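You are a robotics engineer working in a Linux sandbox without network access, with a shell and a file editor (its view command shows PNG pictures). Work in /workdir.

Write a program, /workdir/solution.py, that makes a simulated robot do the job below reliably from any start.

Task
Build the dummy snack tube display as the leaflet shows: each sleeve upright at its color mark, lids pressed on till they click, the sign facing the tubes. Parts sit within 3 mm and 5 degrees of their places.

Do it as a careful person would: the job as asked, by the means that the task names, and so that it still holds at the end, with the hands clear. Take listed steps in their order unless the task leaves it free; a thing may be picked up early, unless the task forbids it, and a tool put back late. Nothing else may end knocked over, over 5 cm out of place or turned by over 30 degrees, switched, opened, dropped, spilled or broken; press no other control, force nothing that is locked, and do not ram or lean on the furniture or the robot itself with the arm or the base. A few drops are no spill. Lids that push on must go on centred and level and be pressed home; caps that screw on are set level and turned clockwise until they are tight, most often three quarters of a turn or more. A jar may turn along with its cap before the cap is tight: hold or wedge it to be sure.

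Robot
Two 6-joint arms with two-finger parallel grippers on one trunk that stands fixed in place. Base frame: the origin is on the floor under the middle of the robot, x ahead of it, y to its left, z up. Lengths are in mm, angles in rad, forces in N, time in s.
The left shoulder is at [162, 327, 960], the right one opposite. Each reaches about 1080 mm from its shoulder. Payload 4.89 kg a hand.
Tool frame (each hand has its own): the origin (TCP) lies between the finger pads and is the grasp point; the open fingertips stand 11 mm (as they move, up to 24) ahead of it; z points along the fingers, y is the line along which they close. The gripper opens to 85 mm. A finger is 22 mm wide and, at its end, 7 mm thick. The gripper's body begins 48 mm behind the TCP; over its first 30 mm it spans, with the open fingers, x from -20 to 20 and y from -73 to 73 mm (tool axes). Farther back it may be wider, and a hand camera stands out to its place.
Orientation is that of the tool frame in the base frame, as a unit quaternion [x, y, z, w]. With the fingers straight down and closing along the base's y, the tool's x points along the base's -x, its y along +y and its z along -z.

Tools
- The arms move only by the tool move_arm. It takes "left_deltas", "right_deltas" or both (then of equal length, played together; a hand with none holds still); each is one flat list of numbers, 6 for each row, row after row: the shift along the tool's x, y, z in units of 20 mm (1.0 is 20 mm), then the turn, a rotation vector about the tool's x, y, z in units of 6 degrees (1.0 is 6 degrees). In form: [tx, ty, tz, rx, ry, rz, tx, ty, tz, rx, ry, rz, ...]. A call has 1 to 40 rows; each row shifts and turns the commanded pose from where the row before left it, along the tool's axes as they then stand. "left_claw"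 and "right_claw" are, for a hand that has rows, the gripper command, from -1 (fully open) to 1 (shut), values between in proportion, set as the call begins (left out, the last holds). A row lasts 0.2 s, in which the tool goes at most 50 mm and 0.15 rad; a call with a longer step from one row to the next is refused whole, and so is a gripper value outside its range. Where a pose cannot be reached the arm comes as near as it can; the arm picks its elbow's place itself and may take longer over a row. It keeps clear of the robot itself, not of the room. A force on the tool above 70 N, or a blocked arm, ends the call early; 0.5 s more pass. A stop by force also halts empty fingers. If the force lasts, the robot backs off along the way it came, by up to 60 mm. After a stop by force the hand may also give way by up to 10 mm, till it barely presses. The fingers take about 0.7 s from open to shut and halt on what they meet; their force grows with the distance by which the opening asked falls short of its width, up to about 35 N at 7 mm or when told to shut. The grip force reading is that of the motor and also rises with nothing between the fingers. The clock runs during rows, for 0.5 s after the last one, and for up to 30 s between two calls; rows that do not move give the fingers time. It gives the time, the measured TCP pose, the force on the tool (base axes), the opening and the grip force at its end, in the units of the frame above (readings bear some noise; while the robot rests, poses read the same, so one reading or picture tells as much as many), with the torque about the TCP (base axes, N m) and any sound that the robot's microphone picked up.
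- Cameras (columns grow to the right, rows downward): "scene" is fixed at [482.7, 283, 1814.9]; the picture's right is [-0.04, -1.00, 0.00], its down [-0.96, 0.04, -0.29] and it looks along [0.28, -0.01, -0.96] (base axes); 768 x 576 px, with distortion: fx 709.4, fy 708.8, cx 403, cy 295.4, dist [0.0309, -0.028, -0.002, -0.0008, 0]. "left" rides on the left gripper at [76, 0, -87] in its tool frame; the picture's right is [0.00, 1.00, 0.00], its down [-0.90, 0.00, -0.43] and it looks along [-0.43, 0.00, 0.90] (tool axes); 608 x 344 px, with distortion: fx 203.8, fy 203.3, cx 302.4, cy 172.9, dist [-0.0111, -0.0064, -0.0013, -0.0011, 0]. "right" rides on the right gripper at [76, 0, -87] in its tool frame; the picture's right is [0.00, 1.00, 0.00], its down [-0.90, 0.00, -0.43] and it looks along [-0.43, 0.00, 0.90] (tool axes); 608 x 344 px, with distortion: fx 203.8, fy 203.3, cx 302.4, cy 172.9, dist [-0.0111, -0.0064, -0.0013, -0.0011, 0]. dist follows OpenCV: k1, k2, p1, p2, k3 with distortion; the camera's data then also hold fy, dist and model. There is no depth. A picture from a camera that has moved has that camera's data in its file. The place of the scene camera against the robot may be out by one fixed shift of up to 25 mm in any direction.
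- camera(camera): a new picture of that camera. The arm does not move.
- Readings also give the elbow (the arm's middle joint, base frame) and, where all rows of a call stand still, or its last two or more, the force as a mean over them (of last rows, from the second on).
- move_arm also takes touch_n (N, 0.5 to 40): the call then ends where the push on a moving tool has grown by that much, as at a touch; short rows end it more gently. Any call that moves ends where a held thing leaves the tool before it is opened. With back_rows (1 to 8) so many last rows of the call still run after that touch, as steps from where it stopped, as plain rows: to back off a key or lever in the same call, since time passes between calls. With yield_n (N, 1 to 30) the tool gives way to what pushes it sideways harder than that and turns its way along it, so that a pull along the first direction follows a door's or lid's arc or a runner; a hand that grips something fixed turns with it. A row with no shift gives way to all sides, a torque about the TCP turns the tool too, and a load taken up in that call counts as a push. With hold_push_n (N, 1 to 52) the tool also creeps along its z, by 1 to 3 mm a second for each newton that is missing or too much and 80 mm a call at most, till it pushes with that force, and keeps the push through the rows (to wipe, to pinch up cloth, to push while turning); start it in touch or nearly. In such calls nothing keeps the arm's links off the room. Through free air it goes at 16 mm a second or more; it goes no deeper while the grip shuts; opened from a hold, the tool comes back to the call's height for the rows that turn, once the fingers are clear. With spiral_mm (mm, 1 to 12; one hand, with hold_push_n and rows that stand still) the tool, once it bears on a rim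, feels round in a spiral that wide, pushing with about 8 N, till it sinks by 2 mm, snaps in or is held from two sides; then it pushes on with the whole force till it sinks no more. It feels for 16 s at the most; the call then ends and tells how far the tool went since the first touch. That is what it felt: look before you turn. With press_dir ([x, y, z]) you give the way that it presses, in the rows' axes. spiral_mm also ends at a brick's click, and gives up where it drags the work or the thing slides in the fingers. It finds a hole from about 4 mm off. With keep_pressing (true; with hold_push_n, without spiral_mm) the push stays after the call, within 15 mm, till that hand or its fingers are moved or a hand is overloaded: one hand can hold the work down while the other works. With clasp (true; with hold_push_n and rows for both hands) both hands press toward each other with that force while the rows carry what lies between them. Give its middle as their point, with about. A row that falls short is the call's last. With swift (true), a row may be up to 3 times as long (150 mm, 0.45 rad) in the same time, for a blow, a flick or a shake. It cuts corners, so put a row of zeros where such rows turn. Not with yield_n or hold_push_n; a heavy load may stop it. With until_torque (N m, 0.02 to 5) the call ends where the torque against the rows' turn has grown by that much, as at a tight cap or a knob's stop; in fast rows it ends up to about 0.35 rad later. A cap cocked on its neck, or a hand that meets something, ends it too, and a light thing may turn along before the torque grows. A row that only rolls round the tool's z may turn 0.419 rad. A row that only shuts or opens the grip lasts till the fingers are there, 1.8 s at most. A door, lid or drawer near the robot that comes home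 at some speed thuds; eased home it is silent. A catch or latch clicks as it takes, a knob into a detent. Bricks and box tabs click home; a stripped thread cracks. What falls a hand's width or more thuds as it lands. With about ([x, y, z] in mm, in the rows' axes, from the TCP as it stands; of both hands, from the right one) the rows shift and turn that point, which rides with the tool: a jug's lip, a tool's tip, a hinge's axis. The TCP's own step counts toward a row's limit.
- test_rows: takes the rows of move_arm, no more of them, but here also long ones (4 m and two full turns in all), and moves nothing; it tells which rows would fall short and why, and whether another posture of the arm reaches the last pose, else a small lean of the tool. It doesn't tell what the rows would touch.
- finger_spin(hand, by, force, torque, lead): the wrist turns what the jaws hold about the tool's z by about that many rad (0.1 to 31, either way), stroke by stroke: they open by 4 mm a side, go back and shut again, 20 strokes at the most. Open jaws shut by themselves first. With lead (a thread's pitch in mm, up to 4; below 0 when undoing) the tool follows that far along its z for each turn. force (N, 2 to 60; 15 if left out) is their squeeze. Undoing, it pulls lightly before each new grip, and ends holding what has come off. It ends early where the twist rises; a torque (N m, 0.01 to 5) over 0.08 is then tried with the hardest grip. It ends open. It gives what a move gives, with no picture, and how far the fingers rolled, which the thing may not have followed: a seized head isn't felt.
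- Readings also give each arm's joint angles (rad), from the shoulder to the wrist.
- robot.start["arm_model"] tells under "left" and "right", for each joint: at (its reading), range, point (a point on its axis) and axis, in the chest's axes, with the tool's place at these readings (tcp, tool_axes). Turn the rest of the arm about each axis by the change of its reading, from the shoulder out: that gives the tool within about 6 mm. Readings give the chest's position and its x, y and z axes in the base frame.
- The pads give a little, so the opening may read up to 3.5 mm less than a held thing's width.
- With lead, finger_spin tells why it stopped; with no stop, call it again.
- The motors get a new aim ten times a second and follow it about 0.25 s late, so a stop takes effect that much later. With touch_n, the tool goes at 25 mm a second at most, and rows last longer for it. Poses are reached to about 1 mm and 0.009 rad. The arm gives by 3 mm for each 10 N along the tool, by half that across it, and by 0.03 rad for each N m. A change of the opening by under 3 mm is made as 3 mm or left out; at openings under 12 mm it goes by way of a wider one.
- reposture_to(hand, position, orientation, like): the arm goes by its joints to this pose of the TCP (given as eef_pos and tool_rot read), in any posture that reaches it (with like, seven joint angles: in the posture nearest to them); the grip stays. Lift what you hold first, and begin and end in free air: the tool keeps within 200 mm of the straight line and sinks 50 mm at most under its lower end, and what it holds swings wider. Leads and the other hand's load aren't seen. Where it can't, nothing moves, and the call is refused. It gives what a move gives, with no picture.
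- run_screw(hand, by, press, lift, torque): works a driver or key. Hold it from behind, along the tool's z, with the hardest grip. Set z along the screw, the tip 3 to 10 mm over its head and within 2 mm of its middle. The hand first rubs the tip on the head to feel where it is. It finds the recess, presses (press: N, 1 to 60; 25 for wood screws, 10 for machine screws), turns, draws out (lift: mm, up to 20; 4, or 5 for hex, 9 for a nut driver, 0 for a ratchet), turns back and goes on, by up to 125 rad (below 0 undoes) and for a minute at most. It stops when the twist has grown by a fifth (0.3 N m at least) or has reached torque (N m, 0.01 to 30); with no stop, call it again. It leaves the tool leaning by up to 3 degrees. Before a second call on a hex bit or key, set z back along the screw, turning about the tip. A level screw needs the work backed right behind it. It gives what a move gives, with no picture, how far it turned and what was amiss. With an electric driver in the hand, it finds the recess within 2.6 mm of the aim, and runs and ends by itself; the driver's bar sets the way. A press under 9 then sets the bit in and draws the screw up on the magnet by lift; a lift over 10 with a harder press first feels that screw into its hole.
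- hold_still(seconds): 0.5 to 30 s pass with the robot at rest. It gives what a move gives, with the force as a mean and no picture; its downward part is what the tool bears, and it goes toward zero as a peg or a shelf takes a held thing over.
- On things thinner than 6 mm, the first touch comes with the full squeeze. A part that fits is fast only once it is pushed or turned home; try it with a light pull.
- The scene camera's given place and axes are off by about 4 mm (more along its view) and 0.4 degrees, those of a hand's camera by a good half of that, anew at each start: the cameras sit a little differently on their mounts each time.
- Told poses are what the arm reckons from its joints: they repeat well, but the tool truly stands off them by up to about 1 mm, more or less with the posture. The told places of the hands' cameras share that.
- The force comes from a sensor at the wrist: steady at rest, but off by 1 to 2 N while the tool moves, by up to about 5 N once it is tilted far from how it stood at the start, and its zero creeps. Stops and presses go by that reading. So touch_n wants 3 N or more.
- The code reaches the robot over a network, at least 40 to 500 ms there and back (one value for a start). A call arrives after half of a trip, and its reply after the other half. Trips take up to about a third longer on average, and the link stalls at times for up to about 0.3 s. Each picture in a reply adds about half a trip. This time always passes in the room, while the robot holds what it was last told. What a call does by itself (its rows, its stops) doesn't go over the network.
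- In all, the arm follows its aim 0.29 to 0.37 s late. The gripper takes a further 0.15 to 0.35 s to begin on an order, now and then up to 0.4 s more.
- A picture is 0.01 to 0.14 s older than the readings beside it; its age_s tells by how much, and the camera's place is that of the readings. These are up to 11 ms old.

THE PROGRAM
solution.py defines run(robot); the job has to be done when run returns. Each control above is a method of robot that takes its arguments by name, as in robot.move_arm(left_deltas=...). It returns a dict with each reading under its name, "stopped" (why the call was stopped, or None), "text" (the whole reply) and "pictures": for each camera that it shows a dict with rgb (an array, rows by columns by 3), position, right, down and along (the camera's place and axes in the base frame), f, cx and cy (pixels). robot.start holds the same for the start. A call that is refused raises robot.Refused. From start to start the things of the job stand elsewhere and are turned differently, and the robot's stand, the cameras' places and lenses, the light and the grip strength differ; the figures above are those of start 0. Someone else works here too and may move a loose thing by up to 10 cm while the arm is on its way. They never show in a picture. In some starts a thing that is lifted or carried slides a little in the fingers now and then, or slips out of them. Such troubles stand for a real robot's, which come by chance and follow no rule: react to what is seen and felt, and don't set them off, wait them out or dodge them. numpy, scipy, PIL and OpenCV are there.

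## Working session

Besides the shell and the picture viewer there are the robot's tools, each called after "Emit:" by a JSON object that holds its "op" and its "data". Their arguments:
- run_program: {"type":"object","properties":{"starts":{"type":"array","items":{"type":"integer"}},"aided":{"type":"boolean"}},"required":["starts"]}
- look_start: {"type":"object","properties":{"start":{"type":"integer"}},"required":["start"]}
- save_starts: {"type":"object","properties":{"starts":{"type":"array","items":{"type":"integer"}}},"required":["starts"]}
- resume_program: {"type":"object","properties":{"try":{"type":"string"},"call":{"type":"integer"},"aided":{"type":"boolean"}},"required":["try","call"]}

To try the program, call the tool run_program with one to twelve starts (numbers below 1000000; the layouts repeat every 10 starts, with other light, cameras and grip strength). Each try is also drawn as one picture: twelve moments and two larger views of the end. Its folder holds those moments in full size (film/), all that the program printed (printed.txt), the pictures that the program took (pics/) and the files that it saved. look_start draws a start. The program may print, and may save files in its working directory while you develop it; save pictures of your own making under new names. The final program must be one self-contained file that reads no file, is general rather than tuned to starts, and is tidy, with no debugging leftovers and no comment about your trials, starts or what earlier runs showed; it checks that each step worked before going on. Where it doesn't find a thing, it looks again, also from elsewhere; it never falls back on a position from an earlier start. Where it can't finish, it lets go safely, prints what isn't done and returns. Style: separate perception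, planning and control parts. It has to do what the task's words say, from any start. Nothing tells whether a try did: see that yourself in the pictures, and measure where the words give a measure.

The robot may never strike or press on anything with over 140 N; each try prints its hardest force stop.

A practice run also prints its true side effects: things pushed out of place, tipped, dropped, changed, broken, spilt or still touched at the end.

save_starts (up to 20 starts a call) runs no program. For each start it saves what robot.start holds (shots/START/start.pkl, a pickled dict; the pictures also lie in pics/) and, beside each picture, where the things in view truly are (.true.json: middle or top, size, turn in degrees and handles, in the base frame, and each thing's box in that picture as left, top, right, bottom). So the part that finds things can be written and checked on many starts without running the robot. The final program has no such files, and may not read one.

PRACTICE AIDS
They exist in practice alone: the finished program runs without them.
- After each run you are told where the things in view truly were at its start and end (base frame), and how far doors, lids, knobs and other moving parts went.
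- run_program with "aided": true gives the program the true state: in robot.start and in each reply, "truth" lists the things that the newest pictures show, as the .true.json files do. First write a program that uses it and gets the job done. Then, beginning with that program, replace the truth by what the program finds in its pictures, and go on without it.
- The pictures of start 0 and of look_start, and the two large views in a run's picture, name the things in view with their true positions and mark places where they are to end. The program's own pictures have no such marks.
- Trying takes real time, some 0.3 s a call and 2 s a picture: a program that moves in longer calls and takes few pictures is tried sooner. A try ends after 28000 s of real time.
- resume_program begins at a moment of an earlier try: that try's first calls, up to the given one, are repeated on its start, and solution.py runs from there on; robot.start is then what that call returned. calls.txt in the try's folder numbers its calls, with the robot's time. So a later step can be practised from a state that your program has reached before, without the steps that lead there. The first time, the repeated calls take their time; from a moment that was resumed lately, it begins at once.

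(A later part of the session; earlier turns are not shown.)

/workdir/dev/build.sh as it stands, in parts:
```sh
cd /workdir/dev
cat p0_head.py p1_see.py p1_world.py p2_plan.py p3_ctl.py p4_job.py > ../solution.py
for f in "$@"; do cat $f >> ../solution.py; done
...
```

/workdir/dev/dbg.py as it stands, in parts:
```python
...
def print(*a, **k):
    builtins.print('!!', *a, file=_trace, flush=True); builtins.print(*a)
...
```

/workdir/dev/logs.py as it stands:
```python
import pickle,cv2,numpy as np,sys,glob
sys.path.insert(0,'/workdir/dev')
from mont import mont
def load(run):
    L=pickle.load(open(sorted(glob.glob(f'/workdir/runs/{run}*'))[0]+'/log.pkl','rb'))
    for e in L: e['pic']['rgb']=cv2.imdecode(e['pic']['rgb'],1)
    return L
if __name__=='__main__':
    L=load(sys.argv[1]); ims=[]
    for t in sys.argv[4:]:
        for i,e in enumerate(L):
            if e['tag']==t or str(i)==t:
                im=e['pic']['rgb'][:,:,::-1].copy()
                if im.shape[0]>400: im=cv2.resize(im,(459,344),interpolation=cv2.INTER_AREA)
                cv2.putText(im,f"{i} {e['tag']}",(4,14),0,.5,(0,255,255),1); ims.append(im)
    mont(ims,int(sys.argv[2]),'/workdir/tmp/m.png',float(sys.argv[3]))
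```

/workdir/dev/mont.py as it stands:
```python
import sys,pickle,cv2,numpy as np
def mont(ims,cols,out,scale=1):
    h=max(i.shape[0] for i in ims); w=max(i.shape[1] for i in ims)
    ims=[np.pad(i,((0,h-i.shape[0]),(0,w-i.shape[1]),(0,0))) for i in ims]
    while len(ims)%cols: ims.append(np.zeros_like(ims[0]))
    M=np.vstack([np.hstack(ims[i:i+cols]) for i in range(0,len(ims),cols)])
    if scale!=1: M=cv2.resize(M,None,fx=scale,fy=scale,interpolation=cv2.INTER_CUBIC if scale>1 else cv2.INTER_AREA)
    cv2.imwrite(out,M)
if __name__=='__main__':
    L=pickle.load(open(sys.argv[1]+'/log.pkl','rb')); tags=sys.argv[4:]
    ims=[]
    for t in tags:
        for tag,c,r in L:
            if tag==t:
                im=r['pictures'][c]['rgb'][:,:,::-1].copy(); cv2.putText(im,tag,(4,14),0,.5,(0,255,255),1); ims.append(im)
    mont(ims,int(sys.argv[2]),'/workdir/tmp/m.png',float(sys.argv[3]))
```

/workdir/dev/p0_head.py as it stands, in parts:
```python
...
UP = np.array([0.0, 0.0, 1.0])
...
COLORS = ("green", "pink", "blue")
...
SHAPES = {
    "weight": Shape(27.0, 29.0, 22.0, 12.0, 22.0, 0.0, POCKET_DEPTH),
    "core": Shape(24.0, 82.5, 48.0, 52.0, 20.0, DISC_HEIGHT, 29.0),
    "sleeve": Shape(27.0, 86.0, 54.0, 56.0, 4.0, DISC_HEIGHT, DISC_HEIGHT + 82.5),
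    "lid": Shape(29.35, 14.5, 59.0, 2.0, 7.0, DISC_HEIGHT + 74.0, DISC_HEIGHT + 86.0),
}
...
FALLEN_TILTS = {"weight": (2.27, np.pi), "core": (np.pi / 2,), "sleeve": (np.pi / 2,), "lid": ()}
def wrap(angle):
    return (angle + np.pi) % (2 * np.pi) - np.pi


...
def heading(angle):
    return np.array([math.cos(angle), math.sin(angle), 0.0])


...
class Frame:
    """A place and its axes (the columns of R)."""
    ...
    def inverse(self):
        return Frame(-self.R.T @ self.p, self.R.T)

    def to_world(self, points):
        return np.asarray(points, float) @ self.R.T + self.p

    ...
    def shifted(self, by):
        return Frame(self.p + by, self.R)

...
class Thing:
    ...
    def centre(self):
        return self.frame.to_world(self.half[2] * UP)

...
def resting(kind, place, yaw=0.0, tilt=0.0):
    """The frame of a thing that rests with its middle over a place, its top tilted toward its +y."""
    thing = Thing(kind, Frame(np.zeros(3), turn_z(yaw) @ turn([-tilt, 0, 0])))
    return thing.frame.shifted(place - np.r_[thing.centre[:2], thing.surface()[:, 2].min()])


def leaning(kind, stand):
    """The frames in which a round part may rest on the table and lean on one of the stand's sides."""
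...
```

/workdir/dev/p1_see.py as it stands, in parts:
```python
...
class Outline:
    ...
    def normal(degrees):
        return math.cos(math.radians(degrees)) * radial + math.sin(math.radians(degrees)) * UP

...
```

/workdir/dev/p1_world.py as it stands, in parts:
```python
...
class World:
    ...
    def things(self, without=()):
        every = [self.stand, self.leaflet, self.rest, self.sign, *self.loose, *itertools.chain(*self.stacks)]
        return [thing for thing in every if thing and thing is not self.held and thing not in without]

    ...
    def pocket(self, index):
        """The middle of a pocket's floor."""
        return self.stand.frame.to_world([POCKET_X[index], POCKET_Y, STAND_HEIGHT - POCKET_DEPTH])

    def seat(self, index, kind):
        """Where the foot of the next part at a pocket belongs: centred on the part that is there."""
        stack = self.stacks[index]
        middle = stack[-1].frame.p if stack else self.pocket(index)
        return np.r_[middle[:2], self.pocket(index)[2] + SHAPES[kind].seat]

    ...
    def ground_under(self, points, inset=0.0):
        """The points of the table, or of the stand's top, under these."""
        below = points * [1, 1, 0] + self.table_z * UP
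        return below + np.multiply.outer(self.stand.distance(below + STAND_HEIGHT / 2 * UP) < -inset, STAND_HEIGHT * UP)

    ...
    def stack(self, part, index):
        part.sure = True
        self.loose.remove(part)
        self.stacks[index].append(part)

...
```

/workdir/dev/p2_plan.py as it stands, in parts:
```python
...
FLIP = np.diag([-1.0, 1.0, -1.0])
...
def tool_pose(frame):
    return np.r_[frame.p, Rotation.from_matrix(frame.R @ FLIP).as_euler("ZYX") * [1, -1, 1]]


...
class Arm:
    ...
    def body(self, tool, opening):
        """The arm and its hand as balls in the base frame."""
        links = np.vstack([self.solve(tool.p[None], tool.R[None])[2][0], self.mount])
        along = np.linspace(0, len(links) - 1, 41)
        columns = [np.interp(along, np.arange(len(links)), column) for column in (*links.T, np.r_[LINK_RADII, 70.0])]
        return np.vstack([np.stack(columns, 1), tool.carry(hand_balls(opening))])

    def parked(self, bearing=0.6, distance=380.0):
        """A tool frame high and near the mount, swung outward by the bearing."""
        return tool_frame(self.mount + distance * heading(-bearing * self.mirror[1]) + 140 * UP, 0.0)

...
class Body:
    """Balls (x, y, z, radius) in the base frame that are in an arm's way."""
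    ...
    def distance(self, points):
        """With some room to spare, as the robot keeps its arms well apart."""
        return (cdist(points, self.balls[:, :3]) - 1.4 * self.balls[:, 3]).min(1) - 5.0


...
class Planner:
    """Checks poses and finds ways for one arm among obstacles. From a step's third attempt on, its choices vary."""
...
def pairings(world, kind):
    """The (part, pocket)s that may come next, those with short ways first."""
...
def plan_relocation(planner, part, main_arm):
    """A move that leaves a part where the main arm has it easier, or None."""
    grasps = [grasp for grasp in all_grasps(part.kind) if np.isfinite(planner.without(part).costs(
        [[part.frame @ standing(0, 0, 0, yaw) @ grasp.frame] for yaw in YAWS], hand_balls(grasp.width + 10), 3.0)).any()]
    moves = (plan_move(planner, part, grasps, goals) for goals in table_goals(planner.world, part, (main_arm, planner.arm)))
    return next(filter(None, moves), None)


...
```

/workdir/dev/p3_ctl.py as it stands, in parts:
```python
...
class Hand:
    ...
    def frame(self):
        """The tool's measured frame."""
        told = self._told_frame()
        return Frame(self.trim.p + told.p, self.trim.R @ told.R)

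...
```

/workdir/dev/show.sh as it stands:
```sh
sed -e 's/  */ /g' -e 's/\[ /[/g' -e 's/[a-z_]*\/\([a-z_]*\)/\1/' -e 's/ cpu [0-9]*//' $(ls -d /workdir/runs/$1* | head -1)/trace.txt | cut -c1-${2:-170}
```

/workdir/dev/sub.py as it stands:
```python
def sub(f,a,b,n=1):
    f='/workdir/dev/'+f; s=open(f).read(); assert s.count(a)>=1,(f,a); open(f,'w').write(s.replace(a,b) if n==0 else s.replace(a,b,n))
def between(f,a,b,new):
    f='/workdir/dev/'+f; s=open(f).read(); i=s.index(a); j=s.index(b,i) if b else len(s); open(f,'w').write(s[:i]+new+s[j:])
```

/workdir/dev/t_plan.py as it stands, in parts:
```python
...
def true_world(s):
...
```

Emit:
{"op": "run_program", "data": {"starts": [50,54,57,58,59,46], "aided": true}}

```text
start 50: the program ran to its end; ended at 608 s after 221 calls; force stops 0; side effects: none; picture: runs/037_start50/film.png
truly, at the start (base frame, mm): display stand middle [809.0, 293.0, 751.0], turned -88.0 degrees; ballast weight middle [704.0, 99.0, 754.0], turned -179.0 degrees; wooden core middle [752.0, 489.0, 781.0], turned -59.0 degrees; green sleeve middle [754.0, 579.0, 783.0], turned 65.0 degrees; ballast weight middle [944.0, 350.0, 754.0], turned -56.0 degrees; wooden core middle [664.0, 391.0, 781.0], turned 46.0 degrees; pink sleeve middle [843.0, 582.0, 783.0], turned 11.0 degrees; ballast weight middle [680.0, 253.0, 754.0], turned 141.0 degrees; wooden core middle [870.0, 480.0, 781.0], turned 95.0 degrees; blue sleeve middle [668.0, 620.0, 783.0], turned -111.0 degrees; display sign middle [830.0, -108.0, 835.0], turned -162.0 degrees; tube lid middle [673.0, -7.0, 747.0], turned 149.0 degrees; tube lid middle [857.0, 92.0, 747.0], turned 74.0 degrees; tube lid middle [975.0, 64.0, 747.0], turned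 166.0 degrees; sign rest middle [829.0, -105.0, 750.0], turned -72.0 degrees
truly, at the end (base frame, mm): display stand middle [809.0, 293.0, 751.0], turned -88.0 degrees; ballast weight middle [798.0, 205.0, 772.0], turned -179.0 degrees; wooden core middle [750.0, 493.0, 781.0], turned -55.0 degrees; green sleeve middle [754.0, 579.0, 783.0], turned 65.0 degrees; ballast weight middle [792.0, 380.0, 772.0], turned -58.0 degrees; wooden core middle [801.0, 510.0, 764.0], turned -10.0 degrees; pink sleeve middle [843.0, 582.0, 783.0], turned 11.0 degrees; ballast weight middle [795.0, 292.0, 772.0], turned 141.0 degrees; wooden core middle [795.0, 293.0, 808.0], turned 95.0 degrees; blue sleeve middle [668.0, 620.0, 783.0], turned -111.0 degrees; display sign middle [830.0, -108.0, 835.0], turned -162.0 degrees; tube lid middle [673.0, -7.0, 747.0], turned 149.0 degrees; tube lid middle [857.0, 92.0, 747.0], turned 74.0 degrees; tube lid middle [975.0, 64.0, 747.0], turned 166.0 degrees
adding a weight: FAULT weight at 3/9 z 41
adding a weight: the weight has left the fingers
adding a core: FAULT core at 8/11 z 57
setting a core upright: the core can't be taken
setting a core upright: the core can't be taken
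setting a core upright: the core can't be taken
setting a core upright: the core can't be taken
setting a core upright: the core can't be taken
setting a core upright: the core can't be taken
setting a core upright: the core can't be taken
setting a core upright: the core can't be taken
Not done: core 1, core 3, sleeve 1, sleeve 2, sleeve 3, lid 1, lid 2, lid 3, the press on lid 1, the press on lid 2, the press on lid 3, the sign.
t=608 cpu=163 pics=90

start 54: the program ran to its end; ended at 1051 s after 442 calls; force stops 0; side effects: none; picture: runs/037_start54/film.png
truly, at the start (base frame, mm): display stand middle [847.0, 307.0, 751.0], turned -68.0 degrees; ballast weight middle [649.0, 112.0, 754.0], turned -71.0 degrees; wooden core middle [666.0, 577.0, 781.0], turned 133.0 degrees; green sleeve middle [862.0, 606.0, 783.0], turned 169.0 degrees; ballast weight middle [671.0, 280.0, 754.0], turned 72.0 degrees; wooden core middle [687.0, 428.0, 781.0], turned -167.0 degrees; pink sleeve middle [969.0, 567.0, 783.0], turned 15.0 degrees; ballast weight middle [992.0, 2.0, 754.0], turned -50.0 degrees; wooden core middle [884.0, 501.0, 781.0], turned 166.0 degrees; blue sleeve middle [693.0, 665.0, 783.0], turned -46.0 degrees; display sign middle [916.0, -115.0, 835.0], turned -150.0 degrees; tube lid middle [768.0, 102.0, 747.0], turned -73.0 degrees; tube lid middle [707.0, -15.0, 747.0], turned 174.0 degrees; tube lid middle [892.0, 10.0, 747.0], turned 164.0 degrees
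truly, at the end (base frame, mm): display stand middle [847.0, 307.0, 751.0], turned -68.0 degrees; ballast weight middle [868.0, 221.0, 772.0], turned -71.0 degrees; green sleeve middle [802.0, 381.0, 810.0], turned 174.0 degrees; ballast weight middle [835.0, 302.0, 772.0], turned 65.0 degrees; pink sleeve middle [834.0, 301.0, 810.0], turned -38.0 degrees; ballast weight middle [802.0, 382.0, 772.0], turned -50.0 degrees; blue sleeve middle [868.0, 222.0, 810.0], turned -46.0 degrees; display sign middle [889.0, 323.0, 836.0], turned -68.0 degrees; tube lid middle [834.0, 301.0, 848.0], turned -104.0 degrees; tube lid middle [802.0, 381.0, 848.0], turned 173.0 degrees; tube lid middle [868.0, 222.0, 848.0], turned 166.0 degrees
adding a weight: the weight is no longer there
adding a weight: FAULT weight at 7/12 z 39
setting a weight upright: stopped in row 3 (left hand): the held thing left the tool; the commanded pose is now the measured one
adding a sleeve: FAULT sleeve at 0/21 z 20
adding a lid: FAULT lid at 2/14 z 83
The display is built.
t=1051 cpu=171 pics=169

start 57: the program ran to its end; ended at 869 s after 403 calls; force stops 0; side effects: none; picture: runs/037_start57/film.png
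truly, at the start (base frame, mm): display stand middle [849.0, -453.0, 751.0], turned -98.0 degrees; ballast weight middle [751.0, -673.0, 754.0], turned 38.0 degrees; wooden core middle [608.0, -425.0, 781.0], turned 50.0 degrees; green sleeve middle [1053.0, -161.0, 783.0], turned 81.0 degrees; ballast weight middle [709.0, -306.0, 754.0], turned -92.0 degrees; wooden core middle [789.0, -208.0, 781.0], turned 12.0 degrees; pink sleeve middle [938.0, -234.0, 783.0], turned -98.0 degrees; ballast weight middle [475.0, -781.0, 754.0], turned -132.0 degrees; wooden core middle [1079.0, -256.0, 781.0], turned 105.0 degrees; blue sleeve middle [890.0, -134.0, 783.0], turned -68.0 degrees; display sign middle [510.0, -690.0, 835.0], turned 137.0 degrees; tube lid middle [542.0, -522.0, 747.0], turned -70.0 degrees; tube lid middle [632.0, -603.0, 747.0], turned 138.0 degrees; tube lid middle [786.0, -767.0, 747.0], turned 162.0 degrees; sign rest middle [512.0, -687.0, 750.0], turned -133.0 degrees
truly, at the end (base frame, mm): display stand middle [849.0, -453.0, 751.0], turned -98.0 degrees; ballast weight middle [823.0, -537.0, 772.0], turned 38.0 degrees; green sleeve middle [849.0, -365.0, 810.0], turned 140.0 degrees; pink sleeve middle [836.0, -451.0, 810.0], turned -98.0 degrees; blue sleeve middle [823.0, -537.0, 810.0], turned -69.0 degrees; display sign middle [894.0, -460.0, 836.0], turned -98.0 degrees; tube lid middle [823.0, -537.0, 848.0], turned -72.0 degrees; tube lid middle [836.0, -451.0, 848.0], turned 143.0 degrees; tube lid middle [849.0, -365.0, 848.0], turned 162.0 degrees; sign rest middle [512.0, -688.0, 750.0], turned -133.0 degrees; mold panel middle [316.0, -911.0, 773.0], turned -45.0 degrees
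adding a core: FAULT core at 1/18 z 21
adding a lid: FAULT lid at 0/21 z 21
adding a lid: FAULT lid at 7/19 z 59
The display is built.
t=869 cpu=194 pics=153

start 58: the program ran to its end; ended at 1047 s after 451 calls; force stops 0; side effects: none; picture: runs/037_start58/film.png
truly, at the start (base frame, mm): display stand middle [752.0, -418.0, 751.0], turned -133.0 degrees; ballast weight middle [657.0, -275.0, 754.0], turned -65.0 degrees; wooden core middle [823.0, -139.0, 781.0], turned 82.0 degrees; green sleeve middle [900.0, -195.0, 783.0], turned -89.0 degrees; ballast weight middle [617.0, -358.0, 754.0], turned -62.0 degrees; wooden core middle [867.0, -456.0, 781.0], turned 143.0 degrees; pink sleeve middle [926.0, -300.0, 783.0], turned 150.0 degrees; ballast weight middle [684.0, -633.0, 754.0], turned -21.0 degrees; wooden core middle [995.0, -360.0, 781.0], turned -9.0 degrees; blue sleeve middle [1014.0, -103.0, 783.0], turned -94.0 degrees; display sign middle [447.0, -695.0, 835.0], turned 126.0 degrees; tube lid middle [468.0, -528.0, 747.0], turned 131.0 degrees; tube lid middle [530.0, -457.0, 747.0], turned 41.0 degrees; tube lid middle [592.0, -703.0, 747.0], turned -92.0 degrees; sign rest middle [449.0, -693.0, 750.0], turned -144.0 degrees
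truly, at the end (base frame, mm): display stand middle [752.0, -418.0, 751.0], turned -133.0 degrees; ballast weight middle [801.0, -345.0, 772.0], turned -65.0 degrees; green sleeve middle [801.0, -345.0, 810.0], turned -89.0 degrees; ballast weight middle [742.0, -409.0, 772.0], turned -62.0 degrees; pink sleeve middle [742.0, -409.0, 810.0], turned 96.0 degrees; ballast weight middle [682.0, -472.0, 772.0], turned -21.0 degrees; blue sleeve middle [682.0, -471.0, 810.0], turned -93.0 degrees; display sign middle [784.0, -449.0, 836.0], turned -133.0 degrees; tube lid middle [682.0, -471.0, 848.0], turned 138.0 degrees; tube lid middle [742.0, -409.0, 848.0], turned 109.0 degrees; tube lid middle [801.0, -345.0, 848.0], turned -91.0 degrees; sign rest middle [449.0, -693.0, 750.0], turned -145.0 degrees; mold panel middle [281.0, -876.0, 773.0], turned -45.0 degrees; mold panel middle [255.0, -902.0, 773.0], turned -45.0 degrees
adding a core: FAULT core at 2/18 z 27
solution.py:1688: UserWarning: Gimbal lock detected. Setting third angle to zero since it is not possible to uniquely determine all angles.
  costs = grasp.cost + taking.min(0)[:, None] + giving + turning_costs(arm, picks, hovers)
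adding a core: FAULT core at 13/24 z 41
adding a sleeve: the sleeve is not where it was
adding a lid: FAULT lid at 6/18 z 84
adding a lid: FAULT lid at 22/23 z 125
adding a lid: FAULT lid at 9/15 z 145
The display is built.
t=1047 cpu=181 pics=169

start 59: the program ran to its end; ended at 942 s after 404 calls; force stops 0; side effects: none; picture: runs/037_start59/film.png
truly, at the start (base frame, mm): display stand middle [845.0, 323.0, 751.0], turned 18.0 degrees; ballast weight middle [762.0, 106.0, 754.0], turned 88.0 degrees; wooden core middle [651.0, 690.0, 781.0], turned 162.0 degrees; green sleeve middle [764.0, 606.0, 783.0], turned 9.0 degrees; ballast weight middle [939.0, 98.0, 754.0], turned -85.0 degrees; wooden core middle [893.0, 515.0, 781.0], turned -138.0 degrees; pink sleeve middle [915.0, 658.0, 783.0], turned -120.0 degrees; ballast weight middle [946.0, -83.0, 754.0], turned 174.0 degrees; wooden core middle [658.0, 463.0, 781.0], turned 4.0 degrees; blue sleeve middle [661.0, 543.0, 783.0], turned 143.0 degrees; display sign middle [768.0, -104.0, 835.0], turned -169.0 degrees; tube lid middle [649.0, -1.0, 747.0], turned -68.0 degrees; tube lid middle [778.0, 1.0, 747.0], turned 179.0 degrees; tube lid middle [923.0, -2.0, 747.0], turned 171.0 degrees; sign rest middle [767.0, -101.0, 750.0], turned -79.0 degrees
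truly, at the end (base frame, mm): display stand middle [845.0, 323.0, 751.0], turned 18.0 degrees; ballast weight middle [850.0, 310.0, 772.0], turned 88.0 degrees; green sleeve middle [766.0, 282.0, 810.0], turned 9.0 degrees; ballast weight middle [933.0, 337.0, 772.0], turned -80.0 degrees; pink sleeve middle [850.0, 310.0, 810.0], turned -120.0 degrees; ballast weight middle [767.0, 283.0, 772.0], turned 176.0 degrees; blue sleeve middle [933.0, 337.0, 810.0], turned 109.0 degrees; display sign middle [831.0, 365.0, 836.0], turned 18.0 degrees; tube lid middle [933.0, 337.0, 848.0], turned -80.0 degrees; tube lid middle [850.0, 310.0, 848.0], turned -179.0 degrees; tube lid middle [766.0, 282.0, 848.0], turned -179.0 degrees
adding a weight: FAULT weight at 5/14 z 33
adding a core: FAULT core at 18/19 z 59
adding a core: FAULT core at 10/32 z 20
adding a sleeve: FAULT sleeve at 0/23 z 20
adding a lid: FAULT lid at 10/29 z 20
The display is built.
t=942 cpu=148 pics=152

start 46: the program ran to its end; ended at 1166 s after 399 calls; force stops 0; side effects: none; picture: runs/037_start46/film.png
truly, at the start (base frame, mm): display stand middle [811.0, 315.0, 751.0], turned -96.0 degrees; ballast weight middle [741.0, 103.0, 754.0], turned 85.0 degrees; wooden core middle [688.0, 439.0, 781.0], turned 8.0 degrees; green sleeve middle [883.0, 671.0, 783.0], turned 86.0 degrees; ballast weight middle [668.0, 287.0, 754.0], turned -87.0 degrees; wooden core middle [787.0, 562.0, 781.0], turned -103.0 degrees; pink sleeve middle [869.0, 553.0, 783.0], turned 1.0 degrees; ballast weight middle [951.0, 268.0, 754.0], turned -89.0 degrees; wooden core middle [970.0, 517.0, 781.0], turned -147.0 degrees; blue sleeve middle [687.0, 550.0, 783.0], turned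 -56.0 degrees; display sign middle [775.0, -130.0, 835.0], turned 157.0 degrees; tube lid middle [678.0, -18.0, 747.0], turned 162.0 degrees; tube lid middle [805.0, 21.0, 747.0], turned -95.0 degrees; tube lid middle [913.0, 104.0, 747.0], turned -164.0 degrees; sign rest middle [776.0, -128.0, 750.0], turned -113.0 degrees
truly, at the end (base frame, mm): display stand middle [812.0, 315.0, 751.0], turned -96.0 degrees; ballast weight middle [807.0, 403.0, 772.0], turned 85.0 degrees; green sleeve middle [807.0, 404.0, 810.0], turned 90.0 degrees; ballast weight middle [798.0, 317.0, 772.0], turned -81.0 degrees; pink sleeve middle [798.0, 317.0, 810.0], turned 1.0 degrees; ballast weight middle [789.0, 230.0, 772.0], turned -89.0 degrees; wooden core middle [807.0, 403.0, 808.0], turned 173.0 degrees; blue sleeve middle [789.0, 229.0, 810.0], turned -53.0 degrees; display sign middle [775.0, -130.0, 835.0], turned 157.0 degrees; tube lid middle [711.0, 565.0, 747.0], turned 124.0 degrees; tube lid middle [789.0, 229.0, 848.0], turned -95.0 degrees; tube lid middle [798.0, 317.0, 848.0], turned -164.0 degrees
adding a weight: FAULT weight at 7/8 z 34
adding a core: FAULT core at 3/11 z 79
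setting a core upright: FAULT core at 28/33 z 54
adding a sleeve: FAULT sleeve at 2/28 z 19
adding a lid: FAULT lid at 27/30 z 123
setting a lid upright: the lid can't be taken
setting a lid upright: the lid can't be taken
setting a lid upright: the lid can't be taken
setting a lid upright: the lid can't be taken
setting a lid upright: the lid can't be taken
setting a lid upright: the lid can't be taken
setting a lid upright: the lid can't be taken
Not done: lid 1, the press on lid 1, the sign.
t=1166 cpu=325 pics=148
```

```bash
cd /workdir; sh dev/show.sh 037_start50 | grep -v '^ [.#]' | grep -v TILTED | grep -A8 "FAULT core"; sh dev/show.sh 037_start46 | grep -v '^ [.]' | grep -A32 "FAULT lid" | cut -c1-120; grep "^ # " runs/037_start50*/trace.txt | tail -3
```

```text
!! adding a core: FAULT core at 811 z 57
--- step 16 call 169: getting clear
--- step 17 call 171: examining a core
 locate True n3 core [799.8 507.4 763.8] tilt 90 err[-1.2 -2.6 -0.2] tilt 90 (7s)
--- step 18 call 177: setting a core upright
!! setting a core upright: the core can't be taken
--- step 19 call 177: getting clear
--- step 20 call 177: examining a core
 locate True n3 core [799.9 507.5 763.8] tilt 90 err[-1.1 -2.5 -0.2] tilt 90 (8s)
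!! adding a lid: FAULT lid at 2730 z 123
--- step 28 call 300: getting clear
--- step 29 call 302: examining a lid
 # 113 left look_at
 TILTED tube lid [730. 350. 760.] 154
 # 114 left look_at
 TILTED tube lid [730. 350. 760.] 154
 # 115 left look_at
 TILTED tube lid [730. 350. 760.] 154
 locate True n3 lid [730.5 349.1 760.1] tilt 26 err[0.5 -0.9 0.1] tilt 154 (3s)
--- step 30 call 308: setting a lid upright
== left lid [730.5 349.1 760.1] lean [173.9 -25.8] to [711.8 564. 771.8] [172.5 -0. ] cost 17
 # 116 left take
 TILTED tube lid [730. 350. 760.] 154
 # 117 left take
 TILTED tube lid [730. 350. 760.] 154
 measure lid [730.5 349.2 760.1] True e0.5 err[0.5 -0.8 0.1] tilt 154
 # 118 left take
 TILTED tube lid [730. 349. 760.] 154
 measure lid [730.3 348.8 760.1] True e0.5 err[0.3 -0.2 0.1] tilt 154
 # 119 left relocate
 TILTED tube lid [711. 565. 757.] 179
 measure_held True same err[0.2 -0.8 0.3] tilt 179
--- step 31 call 321: examining a lid
 # 120 left look_at
 TILTED tube lid [711. 565. 747.] 180
 # 121 left look_at
 TILTED tube lid [711. 565. 747.] 180
 # 122 left look_at
 TILTED tube lid [711. 565. 747.] 180
 locate True n3 lid [712. 564.3 746.7] tilt 0 err[1. -0.7 -0.3] tilt 180 (4s)
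 # 123 left feel
 TILTED tube lid [711. 565. 747.] 180
 # 87 left examine/look_at cpu 153
 # 88 left examine/look_at cpu 153
 # 89 left examine/look_at cpu 153
```

```bash
cd /workdir; python3 dev/logs.py 037_start50 2 1.0 87 88; cp tmp/m.png tmp/a.png; python3 dev/logs.py 037_start46 2 1.0 113 114 120 121; python3 -c "
import cv2,numpy as np
a,b=cv2.imread('tmp/a.png'),cv2.imread('tmp/m.png'); cv2.imwrite('tmp/m.png',np.vstack([a,b]))"; cat dev/t_plan.py | head -30
```

```text
exec(open('/workdir/dev/lib.py').read())
import time
def true_world(s):
    st=pickle.load(open(f'/workdir/shots/{s}/start.pkl','rb')); w=World(); T={}
    for q in (s,s+10):
        for t in truth_things(json.load(open(f'/workdir/shots/{q}/pics/000_scene.true.json'))['things']): T[(t.kind,*np.round(t.frame.p[:2]/25))]=t if not any(u.kind==t.kind and np.linalg.norm(u.frame.p-t.frame.p)<20 for u in T.values() if u) else T.get((t.kind,*np.round(t.frame.p[:2]/25)))
    for t in T.values():
        if t is None: continue
        if t.kind=='stand': w.stand=t
        elif t.kind=='sign': w.sign=t; w.rest=Thing('rest',t.frame.shifted(-5*UP))
        elif t.kind in SHAPES: w.loose.append(t)
    try: lf=pickle.load(open(f'/workdir/tmp/leaf{s}.pkl','rb'))
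    except Exception:
        v=View(st['pictures']['scene'],Calibration(5.)); f=w._find_one(v,'leaflet',w.ground(12.,within=600.),LEAFLET_LEAN).frame; lf=(f.p,f.R); pickle.dump(lf,open(f'/workdir/tmp/leaf{s}.pkl','wb'))
    w.leaflet=Thing('leaflet',Frame(*lf)); w.trodden=[t.frame.p for t in w.things()]
    arms=sorted([Arm(n,st) for n in('left','right')],key=lambda a:np.linalg.norm(a.mount-w.stand.frame.p))
    return w,arms
if __name__=='__main__':
  for s in map(int,sys.argv[1:]):
    w,arms=true_world(s); line=f'{s} {arms[0].name}: '; t0=time.time(); worst=0
    w.marks=list(COLORS); PL=lambda a,b: Planner(a,w,w.things()+[Body(b.body(b.parked(),85.))])
    for kind in SHAPES:
        line+=f' | {kind[0]} '
        for _ in range(3):
            t1=time.time(); plan=plan_seating(PL(*arms),kind); worst=max(worst,time.time()-t1)
            if plan is None:
                part,i=pairings(w,kind)[0]; line+=f'NONE({np.linalg.norm((part.frame.p-arms[0].mount)[:2]):.0f}) '
            else:
                i,m=plan; part=m.thing; line+=f'{np.degrees(tool_pose(m.pick)[4]):.0f}/{m.cost:.0f} '
            part.frame=Frame(w.seat(i,kind)); w.stack(part,i)
```

View /workdir/tmp/m.png

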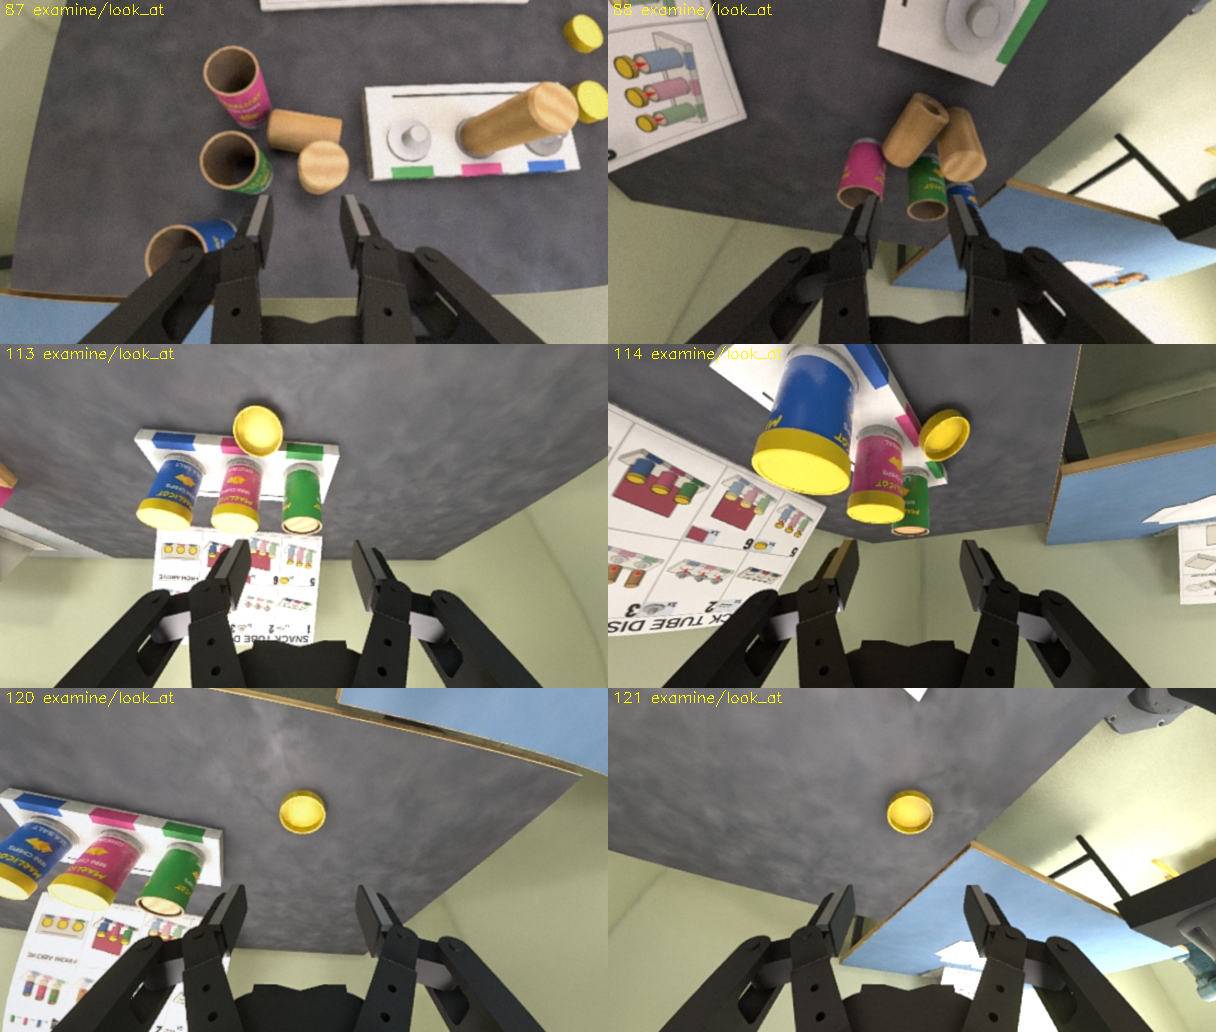

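```bash
cd /workdir/dev; export OMP_NUM_THREADS=1 OPENBLAS_NUM_THREADS=1; python3 - <<'E'
from sub import *
sub('p2_plan.py', '''    return np.r_[frame.p, Rotation.from_matrix(frame.R @ FLIP).as_euler("ZYX") * [1, -1, 1]]''',
'''    axes = frame.R @ FLIP
    return np.r_[frame.p, math.atan2(axes[1, 0], axes[0, 0]), math.asin(np.clip(axes[2, 0], -1, 1)),
                 math.atan2(axes[2, 1], axes[2, 2])]''')
E
cat > t_fall.py <<'E'
exec(open('/workdir/dev/t_plan.py').read().split("if __name__")[0])
import multiprocessing
def dense(part):
    s=SHAPES[part.kind]; P=part.frame.to_world([r*heading(a)+z*UP for a in np.arange(20)*np.pi/10 for r,z in ([(s.radius,z) for z in np.linspace(0,s.height,8)] if part.kind!='weight' else [(27,0),(27,9.5),(11,20),(11,29)])]); return P
def gap(w,part): 
    P=dense(part); return min((o.distance(P).min(),k,o) for k,o in enumerate(w.things([part])))
def fallen(seed):
    rng=np.random.default_rng(seed); w,arms=true_world(seed%10); w.marks=list(COLORS)
    kind=('weight','core','core','sleeve','lid')[seed//10%5]; n=list(SHAPES).index(kind)*3+rng.integers(3)
    for k in [k for k in SHAPES for _ in range(3)][:n]:
        part,i=pairings(w,k)[0]; part.frame=Frame(w.seat(i,k)); w.stack(part,i)
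    part,i=pairings(w,kind)[0]; a,b=part.frame.p.copy(),w.pocket(i)
    hull=cv2.convexHull(np.array(w.trodden)[:,:2].astype(np.float32))
    while True:
        p=a+rng.random()*(b-a)+rng.normal(0,35,3); p[2]=740; how='free'
        if rng.random()<.25 and kind in('weight','lid'):
            part.frame=min([f for f in leaning(kind,w.stand) if rng.random()<.1 and (kind=='weight' and .4<f.tilt<1.2 or kind=='lid' and .4<abs(f.tilt-np.pi/2)<1.2)],key=lambda f:np.linalg.norm(f.p-p)); how='leaning'
            if gap(w,part)[0]>-2: break
            continue
        part.frame=resting(kind,w.ground_under(p),rng.uniform(0,7),rng.choice(FALLEN_TILTS[kind] or (np.pi,)))
        if gap(w,part)[0]<-.5: continue
        if part.centre[2]>765+20*(kind=='weight')-8*(kind=='lid'): how='onstand'; break
        if kind in('core','sleeve'):
            d=part.frame.R[:,0]*rng.choice([-1,1])
            for _ in range(int(rng.exponential(70))):
                part.frame=part.frame.shifted(d); g,_,o=gap(w,part)
                if g<.7:
                    how='at '+o.kind
                    if o.kind in('stand','leaflet') and rng.random()<.6:
                        yaw=o.frame.yaw+np.round(wrap(part.frame.yaw-o.frame.yaw)/(np.pi/2))*np.pi/2; c=part.centre*[1,1,0]+740*UP; f0=part.frame
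                        part.frame=resting(kind,c,yaw,np.pi/2); d=part.frame.R[:,0]*np.sign(part.frame.R[:,0]@d)
                        for _ in range(45):
                            if gap(w,part)[0]<.7: how='along '+o.kind; break
                            part.frame=part.frame.shifted(d)
                        if gap(w,part)[0]<-1: part.frame=f0
                    break
        if cv2.pointPolygonTest(hull,tuple(map(float,part.centre[:2])),True)>-110: break
    return w,arms,part,how
def PL(w,a,b,attempt=0): return Planner(a,w,w.things()+[Body(b.body(b.parked(),85.))],attempt)
def one(seed):
    w,arms,part,how=fallen(seed); t=time.process_time()
    for a,b in (arms,arms[::-1]):
        m=plan_relocation(PL(w,a,b),part,arms[0])
        if m: break
    return seed,part.kind,how,round(np.degrees(part.frame.tilt)),round(np.linalg.norm((part.centre-arms[0].mount)[:2])),m and round(np.degrees((m.hover@m.grasp.frame.inverse()).tilt)),round(time.process_time()-t)
if __name__=='__main__':
    with multiprocessing.Pool(2) as p: R=p.map(one,range(int(sys.argv[1]),int(sys.argv[2])),1)
    G={}
    for r in R: G.setdefault((r[1],r[2],r[3] if r[2]!='leaning' else 0),[]).append(r)
    for k,v in sorted(G.items()): print(k,len(v),dict(collections.Counter(r[5] for r in v)),'t',max(r[6] for r in v),'fail',[(r[0],r[4]) for r in v if r[5] is None][:8])
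E
time timeout 560 python3 t_fall.py 0 150
```

```text
('core', 'along leaflet', 90) 2 {None: 1, 90: 1} t 1 fail [(16, 1010)]
('core', 'along stand', 90) 6 {0: 4, None: 2} t 1 fail [(115, 836), (126, 675)]
('core', 'at leaflet', 90) 2 {90: 1, 0: 1} t 4 fail []
('core', 'at lid', 90) 1 {0: 1} t 1 fail []
('core', 'at sleeve', 90) 5 {90: 3, None: 2} t 7 fail [(26, 788), (28, 914)]
('core', 'at stand', 90) 3 {None: 1, 0: 2} t 1 fail [(73, 874)]
('core', 'free', 90) 29 {0: 25, 20: 2, 90: 2} t 6 fail []
('core', 'onstand', 90) 12 {90: 4, 20: 1, 0: 7} t 7 fail []
('lid', 'free', 180) 16 {None: 16} t 41 fail [(40, 887), (41, 806), (44, 743), (45, 704), (47, 672), (48, 604), (92, 730), (95, 937)]
('lid', 'leaning', 0) 13 {0: 13} t 2 fail []
('lid', 'onstand', 180) 1 {60: 1} t 21 fail []
('sleeve', 'onstand', 90) 30 {0: 25, 20: 3, None: 2} t 5 fail [(37, 920), (133, 840)]
('weight', 'free', 130) 7 {30: 3, 45: 4} t 14 fail []
('weight', 'free', 180) 10 {60: 7, None: 3} t 24 fail [(9, 851), (101, 866), (104, 888)]
('weight', 'leaning', 0) 13 {0: 13} t 1 fail []
real	7m9.865s
user	14m5.915s
sys	0m0.696s
```

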